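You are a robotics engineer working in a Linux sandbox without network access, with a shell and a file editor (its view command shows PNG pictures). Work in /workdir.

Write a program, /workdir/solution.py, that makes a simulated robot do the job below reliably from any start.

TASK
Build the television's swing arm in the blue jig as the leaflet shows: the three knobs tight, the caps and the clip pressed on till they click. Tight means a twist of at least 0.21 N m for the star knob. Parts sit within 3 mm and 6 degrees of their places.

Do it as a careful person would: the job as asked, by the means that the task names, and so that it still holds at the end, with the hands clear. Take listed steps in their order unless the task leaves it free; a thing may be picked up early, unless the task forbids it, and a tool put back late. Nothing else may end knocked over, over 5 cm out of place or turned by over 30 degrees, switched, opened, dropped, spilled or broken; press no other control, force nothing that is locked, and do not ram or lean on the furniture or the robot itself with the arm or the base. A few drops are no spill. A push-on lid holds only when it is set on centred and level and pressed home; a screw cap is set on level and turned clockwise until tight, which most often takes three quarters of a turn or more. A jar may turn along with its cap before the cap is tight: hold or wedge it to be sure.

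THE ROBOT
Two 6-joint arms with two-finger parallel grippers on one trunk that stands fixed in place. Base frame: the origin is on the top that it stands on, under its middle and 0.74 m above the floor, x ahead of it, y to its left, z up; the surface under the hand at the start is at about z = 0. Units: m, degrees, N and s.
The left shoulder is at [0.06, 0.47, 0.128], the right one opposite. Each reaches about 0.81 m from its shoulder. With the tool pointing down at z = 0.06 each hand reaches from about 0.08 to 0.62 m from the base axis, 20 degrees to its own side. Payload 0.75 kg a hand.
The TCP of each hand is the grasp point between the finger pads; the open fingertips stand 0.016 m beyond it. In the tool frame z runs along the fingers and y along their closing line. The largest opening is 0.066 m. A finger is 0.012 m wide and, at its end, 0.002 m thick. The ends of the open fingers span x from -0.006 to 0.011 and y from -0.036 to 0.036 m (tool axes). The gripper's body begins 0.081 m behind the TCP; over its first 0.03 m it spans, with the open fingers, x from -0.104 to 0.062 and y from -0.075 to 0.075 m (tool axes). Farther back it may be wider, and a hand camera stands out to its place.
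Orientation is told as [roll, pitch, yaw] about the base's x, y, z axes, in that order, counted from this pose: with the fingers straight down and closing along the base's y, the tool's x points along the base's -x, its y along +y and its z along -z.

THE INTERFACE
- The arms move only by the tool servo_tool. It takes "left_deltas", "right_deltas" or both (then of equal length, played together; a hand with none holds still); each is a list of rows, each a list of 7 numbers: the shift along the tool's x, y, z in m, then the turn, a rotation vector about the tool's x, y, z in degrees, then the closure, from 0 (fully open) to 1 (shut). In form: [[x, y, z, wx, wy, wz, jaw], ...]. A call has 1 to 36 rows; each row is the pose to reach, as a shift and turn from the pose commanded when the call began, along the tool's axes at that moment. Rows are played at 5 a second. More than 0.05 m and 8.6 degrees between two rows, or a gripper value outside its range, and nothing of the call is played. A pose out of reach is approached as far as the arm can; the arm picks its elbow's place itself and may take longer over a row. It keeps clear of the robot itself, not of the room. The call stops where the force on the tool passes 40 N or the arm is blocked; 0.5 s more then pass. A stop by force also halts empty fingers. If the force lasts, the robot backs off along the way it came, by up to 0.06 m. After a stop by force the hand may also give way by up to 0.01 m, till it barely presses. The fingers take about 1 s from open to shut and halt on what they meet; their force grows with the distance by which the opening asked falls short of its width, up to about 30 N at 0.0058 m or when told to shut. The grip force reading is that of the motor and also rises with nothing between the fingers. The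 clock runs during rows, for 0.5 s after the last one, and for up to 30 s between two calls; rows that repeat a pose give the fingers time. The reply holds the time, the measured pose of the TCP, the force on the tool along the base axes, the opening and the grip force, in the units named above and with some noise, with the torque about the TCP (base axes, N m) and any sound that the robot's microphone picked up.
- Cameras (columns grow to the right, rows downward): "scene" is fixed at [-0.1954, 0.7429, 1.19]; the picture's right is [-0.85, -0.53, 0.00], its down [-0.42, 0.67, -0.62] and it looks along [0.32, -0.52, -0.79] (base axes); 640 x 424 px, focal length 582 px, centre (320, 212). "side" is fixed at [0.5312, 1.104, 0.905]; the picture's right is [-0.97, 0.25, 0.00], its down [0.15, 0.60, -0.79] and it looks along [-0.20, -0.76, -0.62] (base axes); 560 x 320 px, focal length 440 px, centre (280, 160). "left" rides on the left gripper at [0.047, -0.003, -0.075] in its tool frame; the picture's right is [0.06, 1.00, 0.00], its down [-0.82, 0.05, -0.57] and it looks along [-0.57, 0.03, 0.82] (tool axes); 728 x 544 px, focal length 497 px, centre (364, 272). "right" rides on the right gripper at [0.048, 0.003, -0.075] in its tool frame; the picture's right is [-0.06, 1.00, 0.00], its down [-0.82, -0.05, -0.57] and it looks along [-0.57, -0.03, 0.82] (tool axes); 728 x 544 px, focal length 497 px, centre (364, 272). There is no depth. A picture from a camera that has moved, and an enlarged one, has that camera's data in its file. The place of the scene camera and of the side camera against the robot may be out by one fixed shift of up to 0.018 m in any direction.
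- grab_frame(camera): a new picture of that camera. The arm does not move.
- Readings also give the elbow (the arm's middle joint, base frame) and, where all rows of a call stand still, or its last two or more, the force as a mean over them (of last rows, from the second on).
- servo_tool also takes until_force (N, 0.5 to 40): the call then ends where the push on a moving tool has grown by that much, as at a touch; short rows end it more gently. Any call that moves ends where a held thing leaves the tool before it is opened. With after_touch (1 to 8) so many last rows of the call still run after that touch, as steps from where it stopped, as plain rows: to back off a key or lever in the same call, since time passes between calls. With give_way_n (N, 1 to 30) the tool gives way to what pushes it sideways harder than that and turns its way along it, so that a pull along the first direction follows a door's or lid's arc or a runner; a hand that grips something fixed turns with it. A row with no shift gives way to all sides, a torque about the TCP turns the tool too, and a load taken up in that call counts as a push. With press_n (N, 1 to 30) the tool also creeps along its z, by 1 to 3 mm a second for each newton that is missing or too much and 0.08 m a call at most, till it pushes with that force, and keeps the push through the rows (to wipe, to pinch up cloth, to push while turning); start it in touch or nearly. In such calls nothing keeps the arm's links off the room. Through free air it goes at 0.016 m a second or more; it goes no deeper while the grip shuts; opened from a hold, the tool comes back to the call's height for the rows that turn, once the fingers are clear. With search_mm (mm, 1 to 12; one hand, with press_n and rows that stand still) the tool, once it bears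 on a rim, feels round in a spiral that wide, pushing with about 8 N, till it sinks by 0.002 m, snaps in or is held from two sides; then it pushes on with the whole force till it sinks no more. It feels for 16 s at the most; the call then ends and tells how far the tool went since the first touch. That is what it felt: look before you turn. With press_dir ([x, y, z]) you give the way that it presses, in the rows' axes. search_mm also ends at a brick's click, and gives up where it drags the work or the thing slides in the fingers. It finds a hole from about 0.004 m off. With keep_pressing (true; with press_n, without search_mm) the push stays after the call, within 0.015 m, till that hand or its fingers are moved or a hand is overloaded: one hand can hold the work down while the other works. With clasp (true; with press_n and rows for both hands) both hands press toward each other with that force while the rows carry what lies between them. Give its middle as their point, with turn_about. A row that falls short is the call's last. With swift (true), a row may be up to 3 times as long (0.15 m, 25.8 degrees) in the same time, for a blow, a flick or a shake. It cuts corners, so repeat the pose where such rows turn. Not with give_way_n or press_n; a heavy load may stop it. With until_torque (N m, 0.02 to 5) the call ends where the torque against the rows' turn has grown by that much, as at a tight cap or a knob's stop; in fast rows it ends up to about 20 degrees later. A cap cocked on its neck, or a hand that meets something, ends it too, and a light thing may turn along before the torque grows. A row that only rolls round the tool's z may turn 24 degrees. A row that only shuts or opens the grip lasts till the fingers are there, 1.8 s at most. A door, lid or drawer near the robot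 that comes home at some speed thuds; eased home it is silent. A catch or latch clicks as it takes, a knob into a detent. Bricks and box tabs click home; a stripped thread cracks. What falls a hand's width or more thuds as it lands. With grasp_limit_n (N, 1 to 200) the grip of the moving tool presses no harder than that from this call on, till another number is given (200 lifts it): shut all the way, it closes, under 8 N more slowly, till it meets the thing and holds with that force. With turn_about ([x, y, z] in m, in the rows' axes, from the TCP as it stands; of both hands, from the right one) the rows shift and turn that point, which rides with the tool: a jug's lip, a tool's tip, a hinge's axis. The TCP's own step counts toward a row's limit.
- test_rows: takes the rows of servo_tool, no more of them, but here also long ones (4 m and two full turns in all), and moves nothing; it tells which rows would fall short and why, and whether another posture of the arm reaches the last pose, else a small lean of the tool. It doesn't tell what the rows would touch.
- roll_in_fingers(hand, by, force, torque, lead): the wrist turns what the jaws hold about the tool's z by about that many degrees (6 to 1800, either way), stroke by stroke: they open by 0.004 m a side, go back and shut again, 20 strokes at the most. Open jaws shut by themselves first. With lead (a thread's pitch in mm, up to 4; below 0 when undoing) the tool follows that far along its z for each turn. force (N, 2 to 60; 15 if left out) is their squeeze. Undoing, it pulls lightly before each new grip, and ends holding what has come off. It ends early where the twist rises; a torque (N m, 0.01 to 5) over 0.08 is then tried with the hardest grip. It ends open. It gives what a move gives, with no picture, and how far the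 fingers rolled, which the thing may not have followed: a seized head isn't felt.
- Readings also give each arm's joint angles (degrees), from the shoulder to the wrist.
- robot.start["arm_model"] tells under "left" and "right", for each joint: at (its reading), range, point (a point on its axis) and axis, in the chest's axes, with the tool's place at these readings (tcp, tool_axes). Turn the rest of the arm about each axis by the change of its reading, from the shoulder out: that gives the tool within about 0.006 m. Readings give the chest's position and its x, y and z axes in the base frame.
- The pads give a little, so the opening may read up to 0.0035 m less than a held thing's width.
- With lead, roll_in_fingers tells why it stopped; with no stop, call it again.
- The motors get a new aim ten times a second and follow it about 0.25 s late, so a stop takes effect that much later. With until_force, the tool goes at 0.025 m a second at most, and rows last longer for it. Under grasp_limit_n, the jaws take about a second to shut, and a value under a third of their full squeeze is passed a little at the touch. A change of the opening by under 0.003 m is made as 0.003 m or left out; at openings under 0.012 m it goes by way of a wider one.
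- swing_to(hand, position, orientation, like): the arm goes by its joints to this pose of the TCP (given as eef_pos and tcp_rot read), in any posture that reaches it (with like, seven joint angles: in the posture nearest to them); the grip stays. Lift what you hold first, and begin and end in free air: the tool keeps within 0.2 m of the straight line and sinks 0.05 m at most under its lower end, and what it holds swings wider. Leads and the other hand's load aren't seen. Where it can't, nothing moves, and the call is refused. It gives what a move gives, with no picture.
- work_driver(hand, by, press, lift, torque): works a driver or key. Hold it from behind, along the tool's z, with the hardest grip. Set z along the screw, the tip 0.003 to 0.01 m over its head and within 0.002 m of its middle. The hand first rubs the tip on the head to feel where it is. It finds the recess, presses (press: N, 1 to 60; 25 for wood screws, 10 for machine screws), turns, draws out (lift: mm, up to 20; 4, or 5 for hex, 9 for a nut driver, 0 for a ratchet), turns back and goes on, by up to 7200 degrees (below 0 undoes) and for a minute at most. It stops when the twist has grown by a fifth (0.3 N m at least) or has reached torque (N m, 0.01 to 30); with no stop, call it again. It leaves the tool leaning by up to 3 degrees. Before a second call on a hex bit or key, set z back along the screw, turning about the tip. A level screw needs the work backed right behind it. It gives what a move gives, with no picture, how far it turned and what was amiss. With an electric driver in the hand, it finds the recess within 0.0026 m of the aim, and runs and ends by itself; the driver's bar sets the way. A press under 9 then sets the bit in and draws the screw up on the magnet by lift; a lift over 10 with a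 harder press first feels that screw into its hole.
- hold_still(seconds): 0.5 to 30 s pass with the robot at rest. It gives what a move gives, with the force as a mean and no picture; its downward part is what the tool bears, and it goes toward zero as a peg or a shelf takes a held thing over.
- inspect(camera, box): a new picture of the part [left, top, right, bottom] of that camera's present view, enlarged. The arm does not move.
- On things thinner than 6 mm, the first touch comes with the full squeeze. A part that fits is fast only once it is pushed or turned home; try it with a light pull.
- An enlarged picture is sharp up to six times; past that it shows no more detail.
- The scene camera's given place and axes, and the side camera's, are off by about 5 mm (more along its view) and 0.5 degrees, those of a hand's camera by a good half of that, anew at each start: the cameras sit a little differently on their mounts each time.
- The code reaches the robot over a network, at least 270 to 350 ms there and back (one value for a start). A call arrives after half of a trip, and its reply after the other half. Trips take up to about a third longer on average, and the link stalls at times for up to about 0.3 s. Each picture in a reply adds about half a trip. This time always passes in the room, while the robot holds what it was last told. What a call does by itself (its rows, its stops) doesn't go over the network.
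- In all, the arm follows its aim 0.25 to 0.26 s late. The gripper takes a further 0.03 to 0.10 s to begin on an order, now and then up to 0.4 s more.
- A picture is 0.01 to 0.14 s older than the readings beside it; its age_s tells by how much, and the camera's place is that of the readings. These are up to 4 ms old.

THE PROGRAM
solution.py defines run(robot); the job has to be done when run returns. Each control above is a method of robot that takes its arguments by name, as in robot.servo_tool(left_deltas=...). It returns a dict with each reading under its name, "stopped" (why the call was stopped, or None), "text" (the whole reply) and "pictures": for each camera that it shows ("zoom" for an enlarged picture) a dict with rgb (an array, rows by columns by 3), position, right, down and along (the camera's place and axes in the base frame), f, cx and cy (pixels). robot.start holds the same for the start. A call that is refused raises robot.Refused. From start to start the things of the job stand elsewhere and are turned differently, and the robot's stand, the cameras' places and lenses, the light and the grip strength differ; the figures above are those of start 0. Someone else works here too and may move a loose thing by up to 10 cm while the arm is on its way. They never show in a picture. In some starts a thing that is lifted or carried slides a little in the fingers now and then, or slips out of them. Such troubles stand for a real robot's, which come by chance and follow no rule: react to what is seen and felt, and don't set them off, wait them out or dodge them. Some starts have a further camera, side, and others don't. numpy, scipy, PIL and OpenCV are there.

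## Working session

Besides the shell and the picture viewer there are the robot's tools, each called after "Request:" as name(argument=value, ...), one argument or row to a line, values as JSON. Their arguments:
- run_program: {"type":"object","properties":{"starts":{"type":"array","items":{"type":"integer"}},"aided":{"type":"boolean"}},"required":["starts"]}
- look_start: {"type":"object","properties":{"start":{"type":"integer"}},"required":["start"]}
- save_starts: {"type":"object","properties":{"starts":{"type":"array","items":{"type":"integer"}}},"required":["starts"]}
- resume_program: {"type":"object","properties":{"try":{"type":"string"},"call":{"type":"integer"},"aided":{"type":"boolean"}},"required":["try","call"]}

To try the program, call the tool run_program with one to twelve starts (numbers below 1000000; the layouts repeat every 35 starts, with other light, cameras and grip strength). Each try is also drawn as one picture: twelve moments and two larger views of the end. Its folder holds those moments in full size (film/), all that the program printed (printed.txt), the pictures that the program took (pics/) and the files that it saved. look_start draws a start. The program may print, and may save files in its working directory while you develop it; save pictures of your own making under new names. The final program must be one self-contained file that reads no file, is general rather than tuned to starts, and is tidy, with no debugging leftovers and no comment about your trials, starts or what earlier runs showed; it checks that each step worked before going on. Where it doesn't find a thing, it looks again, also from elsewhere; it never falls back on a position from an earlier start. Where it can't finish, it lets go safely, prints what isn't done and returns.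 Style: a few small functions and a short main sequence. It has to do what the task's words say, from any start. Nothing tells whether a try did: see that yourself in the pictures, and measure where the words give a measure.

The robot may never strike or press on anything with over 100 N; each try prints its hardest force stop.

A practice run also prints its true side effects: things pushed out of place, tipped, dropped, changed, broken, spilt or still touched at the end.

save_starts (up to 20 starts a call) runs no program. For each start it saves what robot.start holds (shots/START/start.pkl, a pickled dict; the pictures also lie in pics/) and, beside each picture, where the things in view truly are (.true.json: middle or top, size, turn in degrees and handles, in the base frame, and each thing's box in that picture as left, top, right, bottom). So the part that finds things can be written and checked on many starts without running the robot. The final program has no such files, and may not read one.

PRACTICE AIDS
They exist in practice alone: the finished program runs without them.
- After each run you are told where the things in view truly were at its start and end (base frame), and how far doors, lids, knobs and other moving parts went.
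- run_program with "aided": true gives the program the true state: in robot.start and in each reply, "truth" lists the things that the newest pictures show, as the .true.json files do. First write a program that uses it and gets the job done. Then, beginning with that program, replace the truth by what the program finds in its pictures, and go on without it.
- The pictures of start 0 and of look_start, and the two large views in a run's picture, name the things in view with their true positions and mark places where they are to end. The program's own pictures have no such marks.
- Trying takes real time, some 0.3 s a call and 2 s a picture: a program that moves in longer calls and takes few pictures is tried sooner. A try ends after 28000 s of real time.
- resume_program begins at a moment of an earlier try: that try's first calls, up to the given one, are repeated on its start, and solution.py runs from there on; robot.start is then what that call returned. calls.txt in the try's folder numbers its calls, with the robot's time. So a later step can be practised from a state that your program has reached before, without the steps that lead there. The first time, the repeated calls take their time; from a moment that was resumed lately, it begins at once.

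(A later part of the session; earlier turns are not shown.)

```bash
cd /workdir && cat src/60_cell.py
```

```text
# ---------------------------------------------------------------- moving among the things

@functools.lru_cache(16)
def gripper_points(opening):
    """Points on the hand, in the tool's frame, and the room that each of them needs."""
    fingers = [(x, side * (opening / 2 / MM + y), 15.5 - up) for side in (1, -1) for up in (0, 6, 14, 24, 36, 50, 66, 82)
               for x in np.linspace(-2 - .37 * up, 9 + (.2 if up < 40 else .3) * up, 3) for y in (0, 1.6 + .45 * up)]
    body = [np.mgrid[-36:30:4j, -75:75:7j, -120:-81:3j], np.mgrid[35:62:2j, -24:24:3j, -110:-72:3j],
            np.mgrid[-108:-50:4j, -35:35:4j, -135:-92:3j], np.mgrid[-40:40:3j, -40:40:3j, -220:-150:3j]]
    points = np.concatenate([fingers] + [box.reshape(3, -1).T for box in body]) * MM
    return points, np.clip((TIP[2, 3] - points[:, 2]) * .06, 0, .015)


class Cell:
    """The two hands and all that is known of the things about them."""

    def __init__(self, robot):
        self.hands = [Hand(robot, side) for side in ("left", "right")]
        self.things, self.surveys = [], 0
        for hand in self.hands:
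            hand.swing(hand.home)
        views = self.survey()
        for hand in self.hands:
            find_eye(hand, [view for view in views if view.hand is hand])
        self.furniture = find_furniture(self.hands, views, find_jig(self.hands, [view.hand.placed(view) for view in views]))
        self.built = [self.furniture.pop(0)]
        self.take_stock(views)
        SURVEYED(self, views)  #D

    def survey(self):
        """Pictures of the whole bench, each time from other angles."""
        views = []
        self.park(*self.hands)
        for hand in self.hands:
            views += survey(hand, (0, 20, -20, 35, -35)[self.surveys % 5])
            hand.swing(hand.home)
        self.surveys += 1
        self.things and KEEP(self, views)  #D
        return views

    def views_of(self, spot):
        """Pictures of a spot on the bench from up to three sides."""
        hand = min(self.hands, key=lambda hand: norm(spot - hand.shoulder))
        points, needs = gripper_points(OPEN)
        goals = [shift(*spot[:2], .21) @ turn(z=yaw) @ shift(-back) @ DOWN for yaw in range(0, 360, 15) for back in (.13, .24)]
        goals = [goal for goal in goals if hand.leeway(goal) > 2 and norm(goal[:2, 3] - hand.shoulder[:2]) > .2
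                 and self.room(carry(goal, points), needs) > .02 and abs(hand.joints_for(goal)[5]) < 130]
        goals.sort(key=lambda goal: hand.joints_for(goal)[5])
        views, hand.opening = [], OPEN
        for third in filter(len, np.array_split(goals, 3)):
            self.travel(hand, min(third, key=lambda goal: round(norm(goal[:3, 3] - spot), 2)))
            views.append(hand.look())
        KEEP(self, views)  #D
        return views

    def take_stock(self, views):
        self.things = find_things(views, self.furniture + self.built)

    def find_again(self, thing):
        """Looks for a lost thing where it was last, and then all over. Washers may have gone with their board."""
        self.things = self.others(thing)
        views = self.views_of(thing.middle)
        found = find_all(views, thing.name, self.things, 1, CLEAR - .07)
        if found and "washer" not in thing.name:
            self.things += found
        else:
            self.take_stock(views + self.survey())

    def others(self, *things):
        return [thing for thing in self.things if thing not in things]

    def room(self, points, needs, *ignored):
        """How far the points stay from the things, beyond what they need."""
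        middle = points.mean(0)
        near = [thing for thing in self.others(*ignored)
                if norm(thing.middle - middle) < thing.shape.radius + norm(points - middle, axis=1).max() + .03]
        return min([(thing.distance(points) - needs).min() for thing in near] + [.03])

    def route(self, hand, goal, height):
        """The joint angles of a way up to the height, across and down to the goal, with the room that it leaves."""
        ends = [hand.raised(pose, height) for pose in (hand.pose, goal)]
        across = np.linspace(*map(hand.joints_for, ends), 25)
        points, needs = gripper_points(round(hand.width, 3))
        if hand.part:
            load = carry(hand.held, hand.part.shape.edges[::8, :3])
            points, needs = np.r_[points, load], np.r_[needs, 0 * load[:, 0]]
        clouds = [carry(hand.pose_at(joints), points) for joints in across]
        rooms = [min(self.room(cloud, needs, hand.part), cloud[:, 2].min()) for cloud in clouds]
        return [*hand.line(hand.pose, ends[0]), *across[1:], *hand.line(ends[1], goal)], min(rooms)

    def travel(self, hand, goal):
        """Takes the hand to the pose over whatever lies between, with the other hand out of the way."""
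        if goal is not hand.home:
            self.park(*(other for other in self.hands if other is not hand))
        for height in np.arange(.085, HIGH + .001, .025):
            route, room = self.route(hand, goal, height)
            if room > .018:
                break
        if room < 0 and goal is not hand.home and hand.away:
            self.park(hand)
            self.travel(hand, goal)
        elif not hand.follow(route, .8):
            raise Trouble(f"the {hand.side} arm is held up")

    def park(self, *hands):
        for hand in hands:
            if hand.away:
                self.travel(hand, hand.home)

    def look(self, hand, *wanted):
        """A picture in which all but the wanted things count as screens."""
        return screened(hand.look(), self.others(*wanted))


# ---------------------------------------------------------------- choosing grips

GRIPS = {  # where the pads go (mm), their turns about z, the width there, and the most lean when it is built in
    "nylon washer": ((0, 0, 4.2), (0,), 32, 31), "steel washer": ((0, 0, 4.2), (0,), 30, 31),
    "bush": ((0, 0, 13), (0,), 17.5, 31), "knob": ((0, 0, 9.5), (0,), 30, 1),
    "long arm": ((76, 0, 9), (0, 180), 23.5, 31), "short arm": ((60, 0, 9), (0, 180), 23.5, 31),
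    "swivel head": ((0, 0, 9), (0, 180), 33.8, 31), "plate": ((-1, 0, 3), (180,), 56, 81),
    "cap": ((0, 0, 8), (0,), 14.5, 31), "clip": ((0, 0, -3), (0, 180), 30.8, 31),
}
LEANS = sorted({*range(-180, 180, 10), 45, -45})
HOVER, TO_TAKE, TO_LEAVE, PINCH = .04, .016, .008, .042
Hold = collections.namedtuple("Hold", "worth pose")
Step = collections.namedtuple("Step", "worth thing hand grip start end final")


@functools.lru_cache(None)
def grips(name):
    """The poses of the tool in the part's frame."""
    spot, yaws, *_ = GRIPS[name]
    pad = at(z=PAD[2, 3] / MM) if name == "knob" else PAD
    tools = [at(*spot, yaw) @ turn(y=lean) @ DOWN @ inv(pad) for yaw in yaws for lean in LEANS]
    points, needs = gripper_points(OPEN)
    return np.array([tool for tool in tools if (SHAPES[name].distance(carry(tool, points)) > needs * .6).all()])


def opening_for(name, spare):
    return min(OPEN, GRIPS[name][2] * MM + spare)


def lean_of(tools):
    return np.degrees(np.arccos(np.clip(-tools[..., 2, 2], -1, 1)))


def worth_of(cell, hand, tool, opening, thing, rise=HOVER):
    """How well the hand stands at this pose, from zero down, or None if it cannot come and go there."""
    ways = [tool, shift(z=rise) @ tool, tool @ shift(z=-min(rise, HOVER))]
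    points, needs = gripper_points(opening)
    if hand.leeway(tool) < 0 or (carry(tool, points)[:, 2] - needs).min() < -.004:
        return None
    leeway = min(map(hand.leeway, ways))
    room = cell.room(np.concatenate([carry(way, points) for way in ways]), np.tile(needs, 3), thing)
    worth = min(leeway / 12, 1) + min(room / .004, 1) - 2 - (lean_of(tool) / 40) ** 2 - .2 * (hand.joints_for(tool)[5] / 150) ** 2
    return worth if leeway > 0 and room > -.0025 else None


def best_tool(cell, hand, thing, tools, opening):
    """The best Hold among the tool poses, each of which comes with a worth of its own; None if none will do."""
    worths = [(worth_of(cell, hand, tool, opening, thing), own, tool) for tool, own in tools]
    return max((Hold(worth + own, tool) for worth, own, tool in worths if worth is not None), key=first, default=None)


def holds(cell, thing, pose, period, most_lean=66, rise=HOVER, spare=TO_TAKE):
    """The best Hold for each hand and grip that can take the thing at this pose and raise it."""
    found = {}
    for yaw in range(0, 360, period or 20):
        turned = pose @ turn(z=yaw)
        tools = turned @ grips(thing.name)
        for k, hand in itertools.product(np.flatnonzero((lean_of(tools) < most_lean) & (abs(tools[:, 2, 1]) < .4)), cell.hands):
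            worth = worth_of(cell, hand, tools[k], opening_for(thing.name, spare), thing, rise)
            if worth is not None and worth - 3 * abs(tools[k, 2, 1]) > found.get((hand, k), (-np.inf,))[0]:
                found[hand, k] = Hold(worth - 3 * abs(tools[k, 2, 1]), turned)
    return found


def rest_poses(cell, thing):
    """Poses in which the thing could be laid down for a new grip: between the arms, and where it is."""
    spots = sorted(np.mgrid[.11:.5:.02, -.24:.25:.03, 0:1].reshape(3, -1).T,
                   key=lambda spot: max(norm(spot - hand.shoulder) for hand in cell.hands))
    poses, used = [], []
    for spot in [thing.middle * (1, 1, 0), *spots]:
        if len(used) < 4 and all(norm(spot - other) > .05 for other in used) and cell.room(spot[None], .012, thing) > .025:
            ways = [shift(*spot) @ turn(z=yaw) @ lying(thing.name, tilt) for tilt in KINDS[thing.name].tilts[:1 + (thing.shape.radius < .03)]
                    for yaw in range(0, 360 if sum(tilt) % 180 else KINDS[thing.name].period or 1, 30)]
            ways = [pose for pose in ways if cell.room(carry(pose, thing.shape.edges[::4, :3]), 0, thing) > .012]
            poses, used = poses + ways, used + [spot] * bool(ways)
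    return poses


def next_step(cell, things, goal, rise):
    """The first step of the best way to get one of the things to the goal, if need be by laying it down between."""
    name, period = things[0].name, KINDS[things[0].name].period
    starts = [(thing, holds(cell, thing, thing.pose, period)) for thing in things]
    ahead = final = holds(cell, things[0], goal, period * (name != "knob"), GRIPS[name][3], rise, TO_LEAVE)

    def best(starts):
        steps = [Step(hold.worth + ahead[way].worth, thing, way[0], grips(name)[way[1]], hold.pose, ahead[way].pose,
                      ahead[way] is final.get(way)) for thing, start in starts for way, hold in start.items() if way in ahead]
        return max(steps, key=first, default=None)

    step = best(starts)
    if step is None or step.worth < -1.3:
        start = max(starts, key=lambda start: max([hold.worth for hold in start[1].values()], default=-np.inf))
        rests = [holds(cell, start[0], pose, period) for pose in rest_poses(cell, start[0])]
        ahead = dict(final)
        for rest in rests * 3:
            onward = max([hold.worth + ahead[way].worth for way, hold in rest.items() if way in ahead], default=-99) - 1
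            ahead.update({way: Hold(hold.worth + onward, hold.pose) for way, hold in rest.items()
                          if hold.worth + onward > ahead.get(way, (-50,))[0]})
        step = max(filter(None, [step, best([start])]), key=first, default=None)
    if step is None:
        raise Trouble(f"no hand can bring the {name} to its place")
    LOG('step', name, step.hand.side, round(step.worth, 2), 'final' * step.final, step.start[:3, 3], lean_of(step.start @ step.grip), step.end[:3, 3], lean_of(step.end @ step.grip), step.hand.joints_for(step.end @ step.grip))  #D
    return step
```

```bash
cd /workdir && cat src/40_hand.py src/50_calibrate.py src/55_search.py
```

```text
# ---------------------------------------------------------------- the arms

DOWN = turn(y=180)
TIP, PAD = at(4, 0, 15.5), at(2.5, 0, 10.5)
OPEN, HIGH = .066, .26
UPPER_ARM, FOREARM, WRIST = (.05955, .3), .3, .1997
JOINT_RANGE = np.array([[-140, -75, 22, -165, 12, -170], [140, 66, 160, 165, 123, 170]])
TRAIL = np.array([[.17, 1.5, .35, .2, .7, .15], [-.17, .1, -.55, -.2, .1, -.15]])  # turning back, turning on
JOINT_STEP = np.array([5., 3.5, 5., 8., 8., 8.])


def forward(joints):
    """The tool's pose from the shoulder."""
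    waist, shoulder, elbow, roll, bend, twist = joints
    return (turn(z=waist) @ turn(y=shoulder) @ shift(UPPER_ARM[0], 0, UPPER_ARM[1]) @ turn(y=elbow - 90)
            @ shift(FOREARM) @ turn(x=roll) @ turn(y=bend) @ turn(x=twist) @ shift(WRIST) @ turn(y=90))


def inverse(pose):
    """The joint angles for a tool pose from the shoulder; out of reach, the elbow comes out straight."""
    wrist = pose[:3, 3] - WRIST * pose[:3, 2]
    upper, crank, span = np.hypot(*UPPER_ARM), np.arctan2(*UPPER_ARM), norm(wrist)
    spread = np.arccos(np.clip([(upper ** 2 + span ** 2 - FOREARM ** 2) / (2 * upper * span),
                                (upper ** 2 + FOREARM ** 2 - span ** 2) / (2 * upper * FOREARM)], -1, 1))
    waist, shoulder, elbow = np.degrees([np.arctan2(wrist[1], wrist[0]),
                                         np.arctan2(norm(wrist[:2]), wrist[2]) - spread[0] - crank,
                                         np.pi - spread[1] + crank])
    rest = turn(y=90 - shoulder - elbow) @ turn(z=-waist) @ pose
    return np.r_[waist, shoulder, elbow, np.degrees([np.arctan2(rest[1, 2], -rest[2, 2]),
                                                     np.arccos(np.clip(rest[0, 2], -1, 1)),
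                                                     np.arctan2(rest[0, 1], -rest[0, 0])])]


class Hand:
    """One arm. Poses are true ones: the readings put right by the arm's flaws."""

    def __init__(self, robot, side):
        self.robot, self.side = robot, side
        self.shoulder = np.add(robot.start["chest position"], robot.start["arm_model"][side]["point"][1])
        self.flaws, self.cast = np.zeros(12), np.ones(3)
        self.home = shift(.3, self.shoulder[1] * .95, HIGH) @ DOWN
        self.part = self.held = self.gripped = None
        self.opening, self.snaps = OPEN, 0
        self.note(robot.start)
        self.aim = self.joints - (0, 0, 0, 0, .4, 0)
        picture = robot.grab_frame(camera=side)["pictures"][side]
        self.eye = self.mount = inv(shift(*self.shoulder) @ forward(self.joints)) @ View(picture).pose

    def note(self, reply):
        pose = shift(*(reply[self.side + "_eef_pos"] - self.shoulder))
        pose[:3, :3] = Rotation.from_euler("xyz", reply[self.side + "_tcp_rot"], degrees=True).as_matrix()
        self.joints, self.width = inverse(pose @ DOWN), reply[self.side + "_width"]
        self.force = np.array(reply[self.side + "_ft_force"])  #D
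        self.twist = reply[self.side + "_moment"][2]
        sounds = reply["text"].partition("heard:")[2].partition("\n")[0]
        self.snaps += sounds.count("snap") + sounds.count("click") - sounds.count("pop")
        return reply

    def pose_at(self, joints):
        return shift(*(self.shoulder + self.flaws[6:9] * MM)) @ forward(joints + self.flaws[:6])

    def joints_for(self, pose):
        return inverse(shift(*-(self.shoulder + self.flaws[6:9] * MM)) @ pose) - self.flaws[:6]

    @property
    def pose(self):
        return self.pose_at(self.joints)

    @property
    def away(self):
        return norm(gap(self.pose, self.home)[:3]) > .05

    def oddness(self):
        """The flaws, and the error that they leave at rest, in units of what is usual."""
        rest = inverse(shift(.3, 0, .08) @ DOWN)
        error = (forward(rest + self.flaws[:6]) - forward(rest))[:3, 3] / MM + self.flaws[6:9]
        return np.r_[self.flaws[:6] / (.7, .7, .7, 3, 3, 3), error / 4, self.flaws[9:] / .4]

    def leeway(self, pose):
        """The degrees left to the nearest joint limit at this pose; below zero it is out of reach."""
        joints = self.joints_for(pose)
        return min((joints - JOINT_RANGE[0]).min(), (JOINT_RANGE[1] - joints).min())

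    def raised(self, pose, height):
        """The pose lifted to the height, and drawn in as far as the arm's reach asks."""
        inward = unit((self.shoulder - pose[:3, 3]) * (1, 1, 0))
        poses = [shift(*(UP * max(height - pose[2, 3], 0) + inward * pull)) @ pose for pull in np.arange(0, .2, .005)]
        return next((lifted for lifted in poses if self.leeway(lifted) >= min(0, self.leeway(pose))), pose)

    def look(self):
        view = View(self.robot.grab_frame(camera=self.side)["pictures"][self.side])
        view.joints = self.joints = inverse(shift(*-self.shoulder) @ view.pose @ inv(self.mount))
        view.hand, view.fingers = self, finger_shape(self.width, .8)
        return self.placed(view)

    def placed(self, view):
        """Gives a picture of this hand the camera pose that is now believed in."""
        tool = self.pose_at(view.joints)
        view.pose, view.screens = tool @ turn(*self.flaws[9:]) @ self.eye, [Thing("fingers", tool, view.fingers)]
        return view

    def play(self, aims, **options):
        """One call of servo_tool through these joint angles."""
        back = inv(forward(self.aim))
        rows = [[*gap(np.eye(4), back @ forward(aim)).tolist(), float(1 - self.opening / OPEN)] for aim in aims]
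        reply = self.note(self.robot.servo_tool(**{self.side + "_deltas": rows}, **options))
        self.aim = self.joints if reply["stopped"] else aims[-1]
        if self.part:
            self.part.move_to(self.pose @ self.held)
            if "left the tool" in reply["text"] or self.width < self.gripped - .006:
                thing, self.part = self.part, None
                raise Lost(thing)
        return reply

    def line(self, start, goal):
        count = int(max(abs(gap(start, goal)) / ([.015] * 3 + [5] * 3))) + 1
        return [self.joints_for(nudged(start, gap(start, goal) * k / count)) for k in range(1, count + 1)]

    def rows_along(self, route, pace):
        """Aims that lead through the route's joint angles, easing in and out, and ahead of the joints' friction."""
        route = np.array([self.joints, *route])
        leads = [self.aim - self.joints]
        for step in np.diff(route, axis=0):
            share = np.minimum(abs(step) / .3, 1)
            leads.append(leads[-1] * (1 - share) - share * np.where(step > 0, TRAIL[1], TRAIL[0]))
        aims = route + leads
        poses = [forward(aim) for aim in aims]
        steps = np.array([gap(a, b) for a, b in zip(poses, poses[1:])])
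        cost = np.c_[abs(np.diff(aims, axis=0)) / JOINT_STEP, norm(steps[:, :3], axis=1) / .042,
                     norm(steps[:, 3:], axis=1) / 7.8].max(1) + 1e-6
        ease = np.arange(int(cost.sum() / pace + min(2.9, 1 + cost.sum() / pace))) + 1
        speeds = np.minimum(np.minimum(ease, ease[::-1]), 2.5)
        marks = np.cumsum(speeds) / speeds.sum() * cost.sum()
        return np.array([np.interp(marks, np.r_[0, np.cumsum(cost)], column) for column in aims.T]).T, leads[-1]

    def follow(self, route, pace=1., free=True):
        """Goes through the route; tells whether no stop came. A free move also shows where the aim truly lies."""
        aims, lead = self.rows_along(route, pace)
        for row in range(0, len(aims), 21):
            if self.play(aims[row:row + 21])["stopped"]:
                return False
        if free:
            trailing = np.isclose(-lead, TRAIL, atol=.02).any(0) & (pace < .3)
            self.aim = np.where(trailing, self.joints + lead, np.clip(self.aim, *(self.joints - TRAIL)))
        return True

    def swing(self, goal):
        """Goes to the pose by the joints."""
        if not any(self.follow(np.linspace(self.joints, self.joints_for(goal), 13)[1:], pace) for pace in (1, .5, .3)):
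            raise Trouble(f"the {self.side} arm is held up")

    def glide(self, goal, pace=.5, free=True):
        """Goes straight to the pose."""
        if self.leeway(goal) < -4:
            raise Trouble(f"the {self.side} hand does not reach")
        return self.follow(self.line(self.pose, goal), pace, free)

    def nod(self, depth):
        """The turn of the shoulder that sinks the hand by the depth. It moves in jerks, so it does best alone."""
        return np.eye(6)[1] * np.degrees(depth / norm(self.pose[:2, 3] - self.shoulder[:2]))

    def dip(self, height):
        """Sinks to the height, if it is above it."""
        for _ in range(3):
            if self.pose[2, 3] > height + MM:
                self.follow([self.joints + self.nod(self.pose[2, 3] - height)], .2)

    def descend(self, goal, heights, allowed=1.5 * MM):
        """Comes down to the pose in stages, each of which makes up for the last one's miss."""
        top = shift(z=-heights[-1]) @ self.pose_at(self.joints_for(goal) - self.nod(heights[-1]))
        for height in heights:
            self.glide(shift(z=height) @ top, .2)
            LOG('  stage', round(height / MM), g6(top, self.pose))  #D
        for growth in (1, 1.5):
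            miss = gap(top, self.pose)
            if norm(miss[:2]) > allowed * growth and miss[2] > 2 * MM:
                self.glide(shift(*.3 * miss[:2], min(miss[2], heights[-1])) @ top, .2)
                LOG('  again', g6(top, self.pose))  #D
        self.dip(goal[2, 3])
        LOG('  dipped', g6(goal, self.pose))  #D

    def wiggle(self, depth):
        """Sinks by the depth while the wrist makes small circles."""
        shares = np.linspace(0, 1, 31)[1:, None]
        aims = self.aim + shares * self.nod(depth)
        aims[:, 3:5] += np.tile(circle(5)[:, :2], (6, 1)) * np.degrees(.0028 / WRIST) * np.minimum(.4 + .7 * shares, 7 - 7 * shares)
        self.play(aims)

    def lower(self, depth, force):
        """Goes straight down by the depth, or until it bears with about that force."""
        aims = [inverse(shift(z=-down) @ forward(self.aim)) for down in np.linspace(0, depth, int(abs(depth) / .004) + 2)]
        self.play(aims[1:], until_force=force)

    def press(self, force, seconds=2., **options):
        """Pushes straight down; then a rise that ends at its first touch of load takes the push off."""
        direction = -forward(self.aim)[2, :3]
        reply = self.play([self.aim] * int(5 * seconds), press_n=force, press_dir=direction.tolist(), **options)
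        LOG('  pressed', self.pose[:3, 3] * 1000, self.force, reply.get(self.side + '_mean force'))  #D
        for _ in range(4):
            if not reply["stopped"]:
                reply = self.play([inverse(shift(z=.008) @ forward(self.aim))], until_force=.5)
                LOG('  eased', self.pose[:3, 3] * 1000, self.force)  #D

    def roll(self, angle, step=20., **options):
        """Turns the hand clockwise about its own axis. Gives the reply."""
        return self.play(np.linspace(self.aim, self.aim + (0, 0, 0, 0, 0, angle), int(abs(angle) / step) + 2)[1:], **options)

    def set_jaws(self, opening, **options):
        self.opening = min(max(opening, 0.), OPEN)
        self.play([self.aim], **options)
        return self.width


# ---------------------------------------------------------------- getting to know the arms

SURVEY = [(.30, 0, 0), (.30, -15, 60), (.22, -15, 120), (.32, -15, 110), (.38, -45, 60), (.46, -50, 60),
          (.38, -60, 25), (.46, -72, 0), (.46, -42, -50), (.46, -45, -120), (.22, -5, -120), (.22, -45, -60)]


def survey(hand, aside=0):
    """Pictures of the hand's side of the bench from high up."""
    side, views = np.sign(hand.shoulder[1]), []
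    for reach, bearing, twist in SURVEY:
        goal = shift(*hand.shoulder[:2], HIGH) @ turn(z=side * bearing) @ shift(reach) @ turn(z=side * twist + aside)
        hand.swing(goal @ DOWN)
        views.append(hand.look())
    return views


def find_eye(hand, views):
    """Sets the camera's place on the hand by the open fingers, which stand out in the mean of the views,
    and its colour cast by the grey bench."""
    mean = copy.copy(views[0])
    mean.rgb = np.exp(sum(np.log(view.rgb + np.float32(30)) for view in views) / len(views)) - 30
    mean.pose, mean.screens = hand.mount, []
    fingers = finger_shape(OPEN)
    starts = [hand.mount @ at(*step) @ inv(hand.mount) for step in itertools.product((-3, 3), (-3, 3), (-10, 0, 10))]
    fits = [fit([mean], fingers, start, (20, 20, 20, .3, .3, .3), 18, TIP) for start in starts]
    hand.eye = inv(max(fits, key=second)[0]) @ hand.mount
    tones = np.log(np.concatenate([view.rgb[:150:6, ::6].reshape(-1, 3) for view in views]) + 1.)
    tones = tones[(tones.min(1) > 4.3) & (tones.max(1) < 5.4)]
    tints = tones - tones.mean(1, keepdims=True)
    hand.cast = np.exp(np.median(tints[norm(tints - np.median(tints, 0), axis=1) < .12], 0))


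def guess_jig(views):
    """The two ways in which the jig may lie on the large blue patch before the robot."""
    grid = np.mgrid[100:550:6, -420:420:6, 11:12].T[0] * MM
    votes = np.zeros(grid.shape[:2])
    for view in views:
        seen = view.shows(grid)
        columns, rows = view.project(grid[seen]).astype(int).T
        votes[seen] += view.mask("blue")[rows, columns] - .5
    labels, count = ndimage.label(ndimage.binary_opening(votes > 0, iterations=3))
    if not count:
        raise Trouble("the jig is not in sight")
    patch = grid[labels == np.bincount(labels[labels > 0]).argmax()]
    middle, (length, breadth), yaw = cv2.minAreaRect(patch[:, :2].astype(np.float32) / MM)
    return [at(*middle, 0, yaw + 90 * (length < breadth) + flip) @ at(-130, 13) for flip in (0, 180)]


def sighting(view, shape, pose, doubt):
    """Where a large shape seems to be, from a camera that may be off by so many degrees; with a score."""
    yaws = np.arange(-(doubt // 2), doubt // 2 + 1) * 2.5
    start, _ = max((slide(view, shape, pose @ turn(z=yaw), .012 * doubt) for yaw in yaws), key=second)
    return fit([view], shape, start, np.array([4, 4, 4, .8, .8, .8]) * doubt, 3 + 2.5 * doubt)


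def calibrate(hands, views, jig, sightings):
    """Sets the flaws of both arms so that their sightings of the jig agree. Gives the jig's pose."""
    traces = []
    for view, (pose, score) in zip(views, sightings):
        points, tangents = view.lines(SHAPES["jig"], pose)
        if score > .45 and len(points) > 150:
            every = len(points) // 50
            traces.append((view, points[::every], *view.trace((points[::every], tangents[::every]), pose)))
    if any(sum(view.hand is hand for view, *_ in traces) < 2 for hand in hands):
        raise Trouble("the jig is not seen well")

    def errors(values):
        for hand, flaws in zip(hands, values[3:].reshape(2, -1)):
            hand.flaws = flaws
        return np.concatenate([hand.oddness() for hand in hands] + [
            np.arcsinh(((view.hand.placed(view).project(carry(jig @ at(*values[:2], 0, values[2]), points))
                         - pixels) * normals).sum(1) / 3) / 1.5 for view, points, pixels, normals in traces])

    values = least_squares(errors, np.r_[0, 0, 0, hands[0].flaws, hands[1].flaws], ftol=1e-3).x
    errors(values)
    for view in views:
        view.hand.placed(view)
    return jig @ at(*values[:2], 0, values[2])


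def find_jig(hands, views):
    ways = [(jig, [sighting(view, SHAPES["jig"], jig, 4) for view in views]) for jig in guess_jig(views)]
    jig = calibrate(hands, views, *max(ways, key=lambda way: sum(map(second, way[1]))))
    return calibrate(hands, views, jig, [sighting(view, SHAPES["jig"], jig, 1) for view in views])


# ---------------------------------------------------------------- finding the things

BENCH_GRID = np.mgrid[-680:680:6, -340:400:6, 0:1].T[0] * MM
CLEAR, DOUBTFUL = .52, .35
FLOORS = {"jig": .0113, "board": .0076, "rack": .0058}


def lying(name, tilt):
    """The pose in which the thing lies over the origin when it is tilted so."""
    points = carry(turn(*tilt), SHAPES[name].points)
    return shift(*-(points.min(0) + points.max(0))[:2] / 2, -points[:, 2].min()) @ turn(*tilt)


def spun(shape, pose, yaw):
    """The pose turned about the upright through the shape's middle."""
    middle = shift(*carry(pose, shape.middle))
    return middle @ turn(z=yaw) @ inv(middle) @ pose


def named(things, name):
    return next(thing for thing in things if thing.name == name)


def screened(view, things):
    view.screens = view.screens[:1] + things
    return view


def likely_spots(views, colour, radius, known):
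    """Where the views, taken together, show a patch of that colour and size; the clearest comes first."""
    grid = carry(named(known, "bench").pose @ at(z=4), BENCH_GRID)
    for thing in known:
        if thing.name in FLOORS:
            grid[thing.distance(grid) < 0, 2] += FLOORS[thing.name]
    votes, weights = np.zeros((2, *grid.shape[:2]))
    for view in views:
        distances = norm(grid - view.pose[:3, 3], axis=2)
        seen = (distances < .7) & (grid[..., 0] > .02)
        seen[seen] = view.shows(grid[seen])
        seen = ndimage.binary_erosion(seen, iterations=2 if colour == "edge" else 1)
        columns, rows = view.project(grid[seen]).round().astype(int).T
        votes[seen] += view.mask(colour)[rows, columns] / distances[seen] ** 4
        weights[seen] += 1 / distances[seen] ** 4
    if colour == "edge":
        votes *= np.where(grid[..., 2] > .006, .4, 1) * (ndimage.morphological_gradient(grid[..., 2], 3) < MM)
    size = min(radius, .075) / .006
    share = np.subtract(*(ndimage.gaussian_filter(votes / (weights + 1), size * k) for k in (.58, 1.7)))
    peaks = (share == ndimage.maximum_filter(share, int(size) * 2 + 1)) & (share > .01)
    return grid[peaks][np.argsort(-share[peaks])] - .004 * UP


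def colour_match(view, name, pose):
    """How well the thing's outline at this pose agrees with the patch of its colour, from 0 to 1."""
    shape, eye = SHAPES[name], view.pose[:3, 3]
    middle = carry(pose, shape.middle)
    spots = middle + np.mgrid[-1:1:30j, -1:1:30j].reshape(2, -1).T * 1.2 * shape.radius @ view.pose[:3, :2].T
    inside = shape.hides(carry(inv(pose), eye), carry(inv(pose), 2 * spots - eye)).reshape(30, 30)
    seen = view.shows(view.ground(view.project(spots), middle[2])) & ndimage.binary_dilation(inside, iterations=4).ravel()
    columns, rows = view.project(spots[seen]).round().astype(int).T
    coloured, inside = view.mask(KINDS[name].colour)[rows, columns], inside.ravel()[seen]
    whole = .85 * inside.sum() if KINDS[name].colour == "grey" else .6 * (coloured | inside).sum()
    return min(1., (coloured & inside).sum() / (1 + whole))


def in_sight(view, shape, pose):
    """One if most of the shape is in sight, and less as more of it is screened."""
    return min(1., view.shows(carry(pose, shape.points * .9 + shape.middle * .1)).mean() / .7)


def at_rest(shape, pose, floor, known):
    """One if the shape rests on the floor, and less as it hovers or reaches into the bench or a known thing."""
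    points = carry(pose, shape.edges[:, :3])
    depths = [-thing.distance(points).min() for thing in known if thing.name in ("jig", *KINDS)]
    lowest = carry(pose, shape.points)[:, 2].min()
    return np.clip(2 - max(-lowest, lowest - floor, *depths) / .008, 0, 1)


def best_views(views, spot, radius):
    """The views that show most of the ground about the spot, and from nearest."""
    ring = spot + np.r_[circle(8), circle(4) / 2] * radius + UP * .025
    worths = np.array([view.shows(ring).mean() ** 2 / norm(spot - view.pose[:3, 3]) for view in views])
    return [views[k] for k in np.argsort(-worths)[:3] if worths[k] >= .5 * worths.max()]


def credit(views, name, pose, floor):
    """How well the views bear out the thing at this pose, each of them being a little off in its own way."""
    shape = SHAPES[name]
    fits = [fit([view], shape, slide(view, shape, pose, .007)[0], (2, 2, 1, .5, .5, 1), 2) for view in views]
    sights = np.array([in_sight(view, shape, pose) for view in views])
    colours = [colour_match(view, name, seen) for view, (seen, _) in zip(views, fits)]
    lines = np.average([score for _, score in fits], weights=sights + 1e-6)
    return lines * max(sights * colours) * at_rest(shape, pose, floor, views[0].screens)


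def recognise(views, name, spot, reach, tilts):
    """The pose near the spot at which the views show the thing best, with a score. The plate may be propped up."""
    shape, kind = SHAPES[name], KINDS[name]
    views = best_views(views, spot, shape.radius * .7)
    step = 5 if shape.radius > .06 else 10 if shape.radius > .03 else 15
    tries = [slide(views[0], shape, shift(*spot) @ turn(z=yaw) @ lying(name, tilt), reach) for tilt in tilts
             for yaw in range(0, 360 if sum(tilt) % 180 else kind.period or 1, step)]
    tries = [slide(views[0], shape, spun(shape, pose, yaw), reach / 2) for pose in leading(tries, 12)
             for yaw in (-step / 2, 0, step / 2)]
    slack = (8, 8, 6, 10, 10, 6) if name == "plate" else (5, 5, 1, .5, .5, 6)
    fits = [fit(views[:1], shape, pose, slack, 3) for pose in leading(tries, 12)]
    if name == "plate":
        views = best_views(views, carry(leading(fits, 1)[0], shape.middle), shape.radius)
        fits = [best_fit(views[:1], shape, pose, slack) for pose in leading(fits, 12)[::4]]
    alike = [view for view in views if view.hand is views[0].hand]
    poses = [fit(alike, shape, pose, slack, 3)[0] for pose in leading(fits, 4)]
    return max(((pose, credit(views, name, pose, spot[2])) for pose in poses), key=second)


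def find_all(views, name, known, count, least):
    """Up to so many things of this name that the views show beside the known ones, with at least that score."""
    views, kind, finds = [screened(view, known) for view in views], KINDS[name], []
    cues = ["edge"] if kind.colour == "grey" else [kind.colour] + ["edge"] * (least < CLEAR)
    spots = [spot for cue in cues for spot in likely_spots(views, cue, SHAPES[name].radius, known)[:count + 3]]
    for tilts, spot in itertools.product((kind.tilts[:1], kind.tilts[1:]), spots):
        if tilts and sum(score > .6 for _, score in finds) < count:
            pose, score = recognise(views, name, spot, .01 + SHAPES[name].radius * .7, tilts)
            finds = sorted(finds + [(Thing(name, pose), score)], key=second, reverse=True)
            finds = [(thing, score) for k, (thing, score) in enumerate(finds) if score > least
                     and all(norm(other.middle - thing.middle) > thing.shape.radius for other, _ in finds[:k])]
    LOG(name,[(t.middle.round(3).tolist(),round(float(s),2)) for t,s in finds])  #D
    return [thing for thing, _ in finds[:count]]


def find_furniture(hands, views, jig):
    """The jig, the robot's feet, the bench and the leaflet that stands behind the jig."""
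    things = [Thing("jig", jig), Thing("pole", np.eye(4))] + [Thing("arm's foot", shift(*hand.shoulder[:2])) for hand in hands]
    views = [screened(view, things) for view in views]
    leaflet, behind = SHAPES["leaflet"], jig @ at(130, 215, 0, 90)
    views = best_views(views, behind[:3, 3], .15)
    tries = [slide(view, leaflet, behind @ at(0, y, 0, yaw), .06) for view in views for y in (-100, 0, 100) for yaw in range(-12, 13, 3)]
    fits = [fit(views, leaflet, pose, (20, 20, 2, .5, 1, 3), 8) for pose, _ in sorted(tries, key=second)[-6:]]
    return things + [Thing("bench", jig @ at(145, 28)), Thing("leaflet", max(fits, key=second)[0])]


def find_washers(views, board):
    """The washers on the board's pegs: a row of white nylon ones and a row of steel ones."""
    ways = []
    for yaw in (0, 180):
        places = [(name, carry(board.pose @ turn(z=yaw), np.array([x, y, 18]) * MM)) for x in (-64, 0, 64)
                  for name, y in (("nylon washer", 32), ("steel washer", -32))]
        finds = [(name, *recognise(views, name, spot, .006, [(0, 0)])) for name, spot in places]
        ways.append(([Thing(name, pose) for name, pose, score in finds if score > .5], sum(score for *_, score in finds)))
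        LOG('washers', np.round([f[2] for f in finds], 2))  #D
    return max(ways, key=second)[0]


def find_things(views, known):
    """The known things and all the loose ones that the views show: first the clear ones, then the doubtful."""
    things = list(known)
    for least, (name, kind) in itertools.product((CLEAR, DOUBTFUL), KINDS.items()):
        missing = kind.count - sum(thing.name == name for thing in things)
        found = find_all(views, name, things, missing, least) if missing > 0 else []
        things += found + (find_washers(views, *found) if found and name == "board" else [])
    return things
```

```bash
cd /workdir && cat src/10_geom.py src/20_shape.py src/25_parts.py
```

```text
"""Builds the television's swing arm in its jig."""
import collections
import copy
import functools
import itertools

import cv2
import numpy as np
from scipy import ndimage
from scipy.optimize import least_squares
from scipy.spatial import ConvexHull
from scipy.spatial.transform import Rotation

MM = 1e-3
UNITS = np.array([MM, MM, MM, 1, 1, 1])
UP = np.array([0., 0., 1.])
inv, norm = np.linalg.inv, np.linalg.norm


class Trouble(Exception):
    """A step did not work out."""


class Lost(Trouble):
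    """A thing is not where it was believed to be."""

    def __init__(self, thing):
        super().__init__(f"the {thing.name} has got lost")
        self.thing = thing


# ---------------------------------------------------------------- poses

def shift(x=0., y=0., z=0.):
    pose = np.eye(4)
    pose[:3, 3] = x, y, z
    return pose


def turn(x=0., y=0., z=0.):
    """The pose of a rotation vector in degrees."""
    pose = np.eye(4)
    pose[:3, :3] = cv2.Rodrigues(np.radians([x, y, z], dtype=float))[0]
    return pose


def at(x=0., y=0., z=0., yaw=0.):
    """A level pose, in millimetres and degrees."""
    return shift(x * MM, y * MM, z * MM) @ turn(z=yaw)


def carry(pose, points):
    return points @ pose[:3, :3].T + pose[:3, 3]


def rotation_of(pose):
    return Rotation.from_matrix(pose[:3, :3]).as_rotvec(degrees=True)


def yaw_of(pose):
    return np.degrees(np.arctan2(pose[1, 0], pose[0, 0]))


def levelled(pose, place=None):
    """The pose with only its yaw left, at its own place or at that of another pose."""
    return shift(*(pose if place is None else place)[:3, 3]) @ turn(z=yaw_of(pose))


def nudged(pose, step):
    """The pose shifted (m) and turned about its own origin (degrees), along the base axes."""
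    out = turn(*step[3:]) @ pose
    out[:3, 3] = pose[:3, 3] + step[:3]
    return out


def gap(pose, goal):
    """The step that nudges pose onto goal."""
    return np.r_[goal[:3, 3] - pose[:3, 3], rotation_of(goal @ inv(pose))]


def unit(vectors):
    return vectors / (norm(vectors, axis=-1, keepdims=True) + 1e-12)


def wrapped(angle, period=360.):
    return (angle + period / 2) % period - period / 2


def first(pair):
    return pair[0]


def second(pair):
    return pair[1]


def leading(scored, count):
    """The items with the best scores."""
    return [item for item, _ in sorted(scored, key=second, reverse=True)[:count]]


def circle(count):
    angles = (np.arange(count) + .5) * 2 * np.pi / count
    return np.c_[np.cos(angles), np.sin(angles), np.zeros(count)]


# ---------------------------------------------------------------- shapes

class Shape:
    """The edges of a thing and the convex solids that hide them. It is drawn up in millimetres."""

    def __init__(self, spacing=2.):
        self.spacing = spacing
        self.edges, self.marks = np.zeros((0, 6)), np.zeros((0, 6))
        self.flanks = np.zeros((0, 7))
        self.solids, self.points = [], np.zeros((0, 3))

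    def _add(self, points, tangents, frame, drawn):
        rows = np.c_[carry(frame, points * MM), unit(tangents) @ frame[:3, :3].T]
        if drawn:
            self.marks = np.r_[self.marks, rows]
        else:
            self.edges = np.r_[self.edges, rows]

    def _along(self, a, b):
        count = int(norm(b - a) / self.spacing + .37) + 1
        return a + np.outer((np.arange(count) + .5) / count, b - a), np.tile(b - a, (count, 1))

    def path(self, corners, frame=np.eye(4), drawn=True):
        corners = np.array(corners, float)
        for a, b in zip(corners, corners[1:]):
            self._add(*self._along(a, b), frame, drawn)
        return self

    def ring(self, radius, z, frame=np.eye(4), drawn=True):
        spokes = circle(max(12, int(6.3 * radius / self.spacing)))
        self._add(spokes * radius + UP * z, np.cross(UP, spokes), frame, drawn)
        return self

    def solid(self, outline, low, high, frame=np.eye(4)):
        """An upright body on a convex, counter-clockwise outline."""
        corners = np.array(outline, float)[:, :2]
        sides = np.roll(corners, -1, 0) - corners
        normals = np.r_[unit(np.c_[sides[:, 1], -sides[:, 0], 0 * sides[:, 0]]), [UP, -UP]]
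        offsets = np.r_[(normals[:-2, :2] * corners).sum(1), high, -low] * MM
        self.solids.append(np.c_[normals, -offsets] @ inv(frame))
        self.points = np.r_[self.points, carry(frame, np.array([(*xy, z) for xy in corners for z in (low, high)]) * MM)]
        return self

    def hull(self, corners):
        self.solids.append(np.unique(ConvexHull(np.array(corners) * MM).equations.round(7), axis=0))
        self.points = np.r_[self.points, np.array(corners) * MM]
        return self

    def prism(self, outline, low, high, frame=np.eye(4)):
        for z in (low, high):
            self.path([(*corner, z) for corner in [*outline, outline[0]]], frame, False)
        for corner in outline:
            self.path([(*corner, low), (*corner, high)], frame, False)
        return self.solid(outline, low, high, frame)

    def box(self, x0, x1, y0, y1, low, high, frame=np.eye(4)):
        return self.prism([(x0, y0), (x1, y0), (x1, y1), (x0, y1)], low, high, frame)

    def rod(self, radius, low, high, frame=np.eye(4)):
        centres, axes = self._along(UP * low, UP * high)
        rows = np.c_[carry(frame, centres * MM), unit(axes) @ frame[:3, :3].T, [radius * MM] * len(axes)]
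        self.flanks = np.r_[self.flanks, rows]
        self.ring(radius, low, frame, False).ring(radius, high, frame, False)
        return self.solid(circle(20 if radius > 9 else 12) * radius * 1.01, low, high, frame)

    def join(self, other, pose=np.eye(4)):
        for name in ("edges", "marks", "flanks"):
            rows = getattr(other, name)
            rows = np.c_[carry(pose, rows[:, :3]), rows[:, 3:6] @ pose[:3, :3].T, rows[:, 6:]]
            setattr(self, name, np.r_[getattr(self, name), rows])
        self.solids += [planes @ inv(pose) for planes in other.solids]
        self.points = np.r_[self.points, carry(pose, other.points)]
        return self

    def crop(self, spot, radius):
        """Keeps the lines near the spot."""
        for name in ("edges", "marks", "flanks"):
            rows = getattr(self, name)
            setattr(self, name, rows[norm(rows[:, :3] - spot, axis=1) < radius])

    def middle(self):
        return (self.points.min(0) + self.points.max(0)) / 2

    def radius(self):
        return norm(self.points - self.middle, axis=1).max()

    def planes(self):
        return np.concatenate(self.solids), np.cumsum([0] + [len(planes) for planes in self.solids[:-1]])

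    def distance(self, points):
        """About how far the points lie outside the shape."""
        planes, starts = self.planes
        return np.maximum.reduceat(points @ planes[:, :3].T + planes[:, 3], starts, -1).min(-1)

    def trimmed(self):
        """Drops the edges that are buried in the shape or flush with its faces."""
        points, tangents = self.edges[:, None, :3], self.edges[:, None, 3:]
        across = unit(np.cross(tangents, [.31, .57, .76]))
        spokes = circle(16) * .7 * MM
        around = points + spokes[:, :1] * across + spokes[:, 1:2] * np.cross(tangents, across)
        inside = (self.distance(around) < 1e-6).sum(1)
        self.edges = self.edges[(abs(inside - 8) > 1) & (inside < 15)]
        return self

    def hides(self, eye, points):
        planes, starts = self.planes
        ahead = self.middle - eye
        hidden = (unit(points - eye) @ ahead) ** 2 > ahead @ ahead - (self.radius + MM) ** 2
        if hidden.any():
            room = -(planes[:, :3] @ eye + planes[:, 3] + .25 * MM).astype(np.float32)[:, None]
            rate = planes[:, :3].astype(np.float32) @ (points[hidden] - eye).astype(np.float32).T + 1e-12
            share = room / rate
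            enter, leave = np.where(rate < 0, share, 0), np.where(rate > 0, share, 1)
            hidden[hidden] = np.any([enter[a:b].max(0) < np.minimum(leave[a:b].min(0), 1)
                                     for a, b in zip(starts, [*starts[1:], None])], 0)
        return hidden

    def outline(self, eye):
        """Points and tangents of all its lines as seen from the eye, hidden or not."""
        centres, axes, radii = self.flanks[:, :3], self.flanks[:, 3:6], self.flanks[:, 6:]
        aside = np.cross(axes, eye - centres)
        lean = np.minimum(radii / (norm(aside, axis=1, keepdims=True) + 1e-9), 1)
        aside = unit(aside)
        middle, half = centres + radii * lean * np.cross(aside, axes), radii * np.sqrt(1 - lean ** 2) * aside
        seen = lean[:, 0] < 1
        rows = np.r_[self.edges, self.marks, np.c_[middle + half, axes][seen], np.c_[middle - half, axes][seen]]
        return rows[:, :3], rows[:, 3:]


# ---------------------------------------------------------------- the things
# A part's origin lies on the face that it sits on, with z up as it is built in.

SIDEWAYS = turn(z=90) @ turn(x=90)
WASHER, FLANGE, LINK, POST = 4, 3, 22, 48.5
FIRST_SEAT = at(z=33, yaw=-14)
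NEXT_SEAT = {"long arm": at(140, 0, LINK, 40), "short arm": at(110, 0, LINK, -76)}
STUDS, STUD_GAP, TAB = at(47, 0, LINK), 19, 5.5
SHEET, SHEET_MIDDLE = 3.4, at(15.3, 0, 8)
CLIP_SEAT = at(70, 0, LINK + .8)


def with_post(shape, seat):
    return shape.rod(5.9, 0, 27.5, seat).rod(3.8, 27.5, POST - .5, seat)


def jig_shape():
    shape = Shape(3).box(-64.6, 325, -82.9, 56.4, 0, 11.3).box(-64.6, -49.6, -47.5, 47.5, 11.3, 81)
    shape.box(-49.6, -45, -38, 38, 14, 78).box(-45, 0, -17.7, 17.7, 11.3, 33).rod(17.7, 11.3, 33)
    for x in (-30, 310.6):
        for y in (-69.7, 47.1):
            shape.rod(4.3, 11.3, 14.1, at(x, y))
    frame = FIRST_SEAT
    for link, out in (("long arm", 118.3), ("short arm", 88.4), ("swivel head", 27.2)):
        frame = frame @ at(z=WASHER + FLANGE)
        shape.box(-4.75, 4.75, -18.8, 18.8, 11.3 - frame[2, 3] / MM, 0, frame @ at(out))
        for side in (0, 180):
            horn = [(12.9, 0), (18.8, 0), (18.8, 11.2), (16, 11.2), (12.9, 6.2)]
            shape.prism(horn, -4.75, 4.75, frame @ at(out, yaw=side) @ SIDEWAYS)
        frame = frame @ NEXT_SEAT.get(link, np.eye(4))
    return with_post(shape, FIRST_SEAT).trimmed()


def link_shape(length):
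    shape = Shape(2.5).rod(16.9, 0, LINK).rod(16.9, 0, LINK, at(length)).box(0, length, -11.7, 11.7, 0, LINK)
    return with_post(shape.ring(9.05, LINK), at(length, z=LINK)).trimmed()


def head_shape():
    shape = Shape().rod(16.95, 0, LINK).box(0, 40, -11.7, 11.7, 0, LINK).box(37, 58, -27.8, 27.8, 0, LINK - .5)
    for y in (STUD_GAP, -STUD_GAP):
        shape.rod(3.9, -.5, 16.5, STUDS @ at(y=y))
    return shape.ring(9.15, LINK).trimmed()


def knob_shape():
    shape = Shape(1.5).solid(circle(12) * 15.7, 5.5, 17).rod(6.3, 0, 5.5).ring(6.3, 17).ring(4.2, 17).ring(4.2, 0)
    angles = np.linspace(0, 2 * np.pi, 61)
    radii = 15.5 + 1.2 * np.cos(6 * angles)
    for z in (5.5, 17):
        shape.path(np.c_[radii * np.cos(angles), radii * np.sin(angles), z + 0 * angles])
    return shape


def plate_shape():
    shape = Shape(2.5).box(-SHEET / 2, SHEET / 2, -56.4, 56.4, -47.4, 47.4, SHEET_MIDDLE).box(-9, 13.6, -28, 28, 0, TAB)
    for side in (1, -1):
        for end in (1, -1):
            shape.ring(4.25, TAB * (end > 0), at(y=side * STUD_GAP))
            for face in (1, -1):
                shape.ring(2.3, face * SHEET / 2, SHEET_MIDDLE @ at(0, 37.5 * side, 37.5 * end) @ SIDEWAYS)
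    return shape.trimmed()


def clip_shape():
    shape = Shape(1.5).box(-7.6, 7.6, -15.4, 15.4, 0, 2.9).box(-7.6, 7.6, -8.8, 8.8, 11, 13.9)
    for side in (0, 180):
        shape.box(-7.6, 7.6, 12.6, 15.4, -13.5, 0, at(yaw=side)).box(-7.6, 7.6, 5.7, 8.8, 2.9, 11, at(yaw=side))
    return shape.trimmed()


def board_shape():
    shape = Shape(3).box(-94.8, 94.8, -55.9, 55.9, 0, 7.6)
    for x, y in itertools.product((-64, 0, 64), (-32, 32)):
        shape.solid(circle(8) * 10, 7.6, 18, at(x, y))
    return shape


def rack_shape():
    shape = Shape(3).box(-40, 16, -60, 60, 0, 5.8)
    return shape.box(2, 6.8, -60, 60, 5.8, 22.7).box(-6.8, -2, -60, 60, 5.8, 22.7).trimmed()


def leaflet_shape():
    shape = Shape(5).box(0, 3, -210, 210, 0, 297, at(z=3) @ turn(y=31))
    return shape.solid([(5, 0), (300, 0), (150, 235)], -210, 210, turn(x=90))


def bench_shape():
    """The bench's top, with the walls behind it and to its right."""
    shape = Shape(20).path([(-710, -432, 0), (710, -432, 0), (710, 432, 0), (-710, 432, 0), (-710, -432, 0)])
    return shape.solid(circle(4) * 1000 + (1427, 0, 0), 0, 900).solid(circle(4) * 1000 + (0, 1150, 0), 0, 900)


def finger_shape(width, margin=0.):
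    """The fingers in the tool's frame, as the hand's camera sees them."""
    shape = Shape(1.5)
    for side in (1, -1):
        corners = np.array([(16, 17.8, -20.5), (8.9, 1.6, 15.5), (8.9, 0, 15.5), (-1, 0, 15.5), (-22.9, 6.2, -44.5),
                            (-34, 9, -75), (-34, 43, -75), (27, 43, -75), (27, 9, -75)])
        knuckle = np.array([(x, y, z) for x, z in ((15, -28), (24, -35), (26, -48), (15, -80)) for y in (4, 60)])
        corners, knuckle = ((points + (0, width / 2 / MM, 0)) * (1, side, 1) for points in (corners, knuckle))
        shape.path(corners[:5]).path(corners[[2, 3, 2, 3]])
        for points in (corners, knuckle):
            shape.hull(np.concatenate([points + margin * step for step in np.r_[np.eye(3), -np.eye(3)]]))
    return shape


SHAPES = {
    "jig": jig_shape(), "rack": rack_shape(), "leaflet": leaflet_shape(), "bench": bench_shape(),
    "pole": Shape(20).rod(55, 0, 45).rod(45, 45, 700), "arm's foot": Shape(20).rod(108, 0, 14).rod(75, 14, 170),
    "board": board_shape(),
    "long arm": link_shape(140), "short arm": link_shape(110), "swivel head": head_shape(),
    "nylon washer": Shape(1.5).rod(16, 0, WASHER).ring(6.3, WASHER),
    "steel washer": Shape(1.5).rod(15, 0, WASHER).ring(4.35, WASHER),
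    "bush": Shape(1.5).rod(14, 0, 2.8).rod(8.73, 2.8, 22.8).ring(6.2, 22.8).ring(6.2, 0).trimmed(),
    "knob": knob_shape(), "plate": plate_shape(), "cap": Shape(1.2).rod(7.3, 0, 12.8).ring(4.2, 0),
    "clip": clip_shape(),
}

Kind = collections.namedtuple("Kind", "count colour period tilts")
KINDS = {  # period: the turn after which it looks the same, 0 if round; tilts: the ways to lie, about x and y
    "board": Kind(1, "brown", 180, [(0, 0)]), "rack": Kind(1, "brown", 360, [(0, 0)]),
    "swivel head": Kind(1, "red", 360, [(0, 0), (0, 165), (90, 0), (-90, 0), (0, 90)]),
    "long arm": Kind(1, "dark", 360, [(0, 0), (90, 0), (-90, 0)]),
    "clip": Kind(1, "green", 180, [(0, 90), (0, 0), (0, 180), (90, 0)]),
    "cap": Kind(2, "yellow", 0, [(0, 0), (0, 90), (0, 180)]),
    "bush": Kind(3, "brown", 0, [(0, 0), (0, 105), (0, 180)]),
    "knob": Kind(3, "dark", 60, [(0, 0), (0, 180), (90, 0)]),
    "nylon washer": Kind(3, "grey", 0, [(0, 0)]), "steel washer": Kind(3, "grey", 0, [(0, 0)]),
    "short arm": Kind(1, "grey", 360, [(0, 0), (90, 0), (-90, 0)]),
    "plate": Kind(1, "grey", 360, [(0, 90), (0, -61), (0, -114), (0, -90), (20, -88, -20)]),
}


class Thing:
    def __init__(self, name, pose, shape=None):
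        self.name, self.shape = name, shape or SHAPES[name]
        self.move_to(pose)

    def move_to(self, pose):
        self.pose, self.back, self.middle = pose, inv(pose), carry(pose, self.shape.middle)

    def distance(self, points):
        return self.shape.distance(carry(self.back, points))

    def touches(self, other):
        return self.distance(carry(other.pose, other.shape.edges[:, :3])).min() < .012

    def hides(self, eye, points):
        return self.shape.hides(carry(self.back, eye), carry(self.back, points))
```

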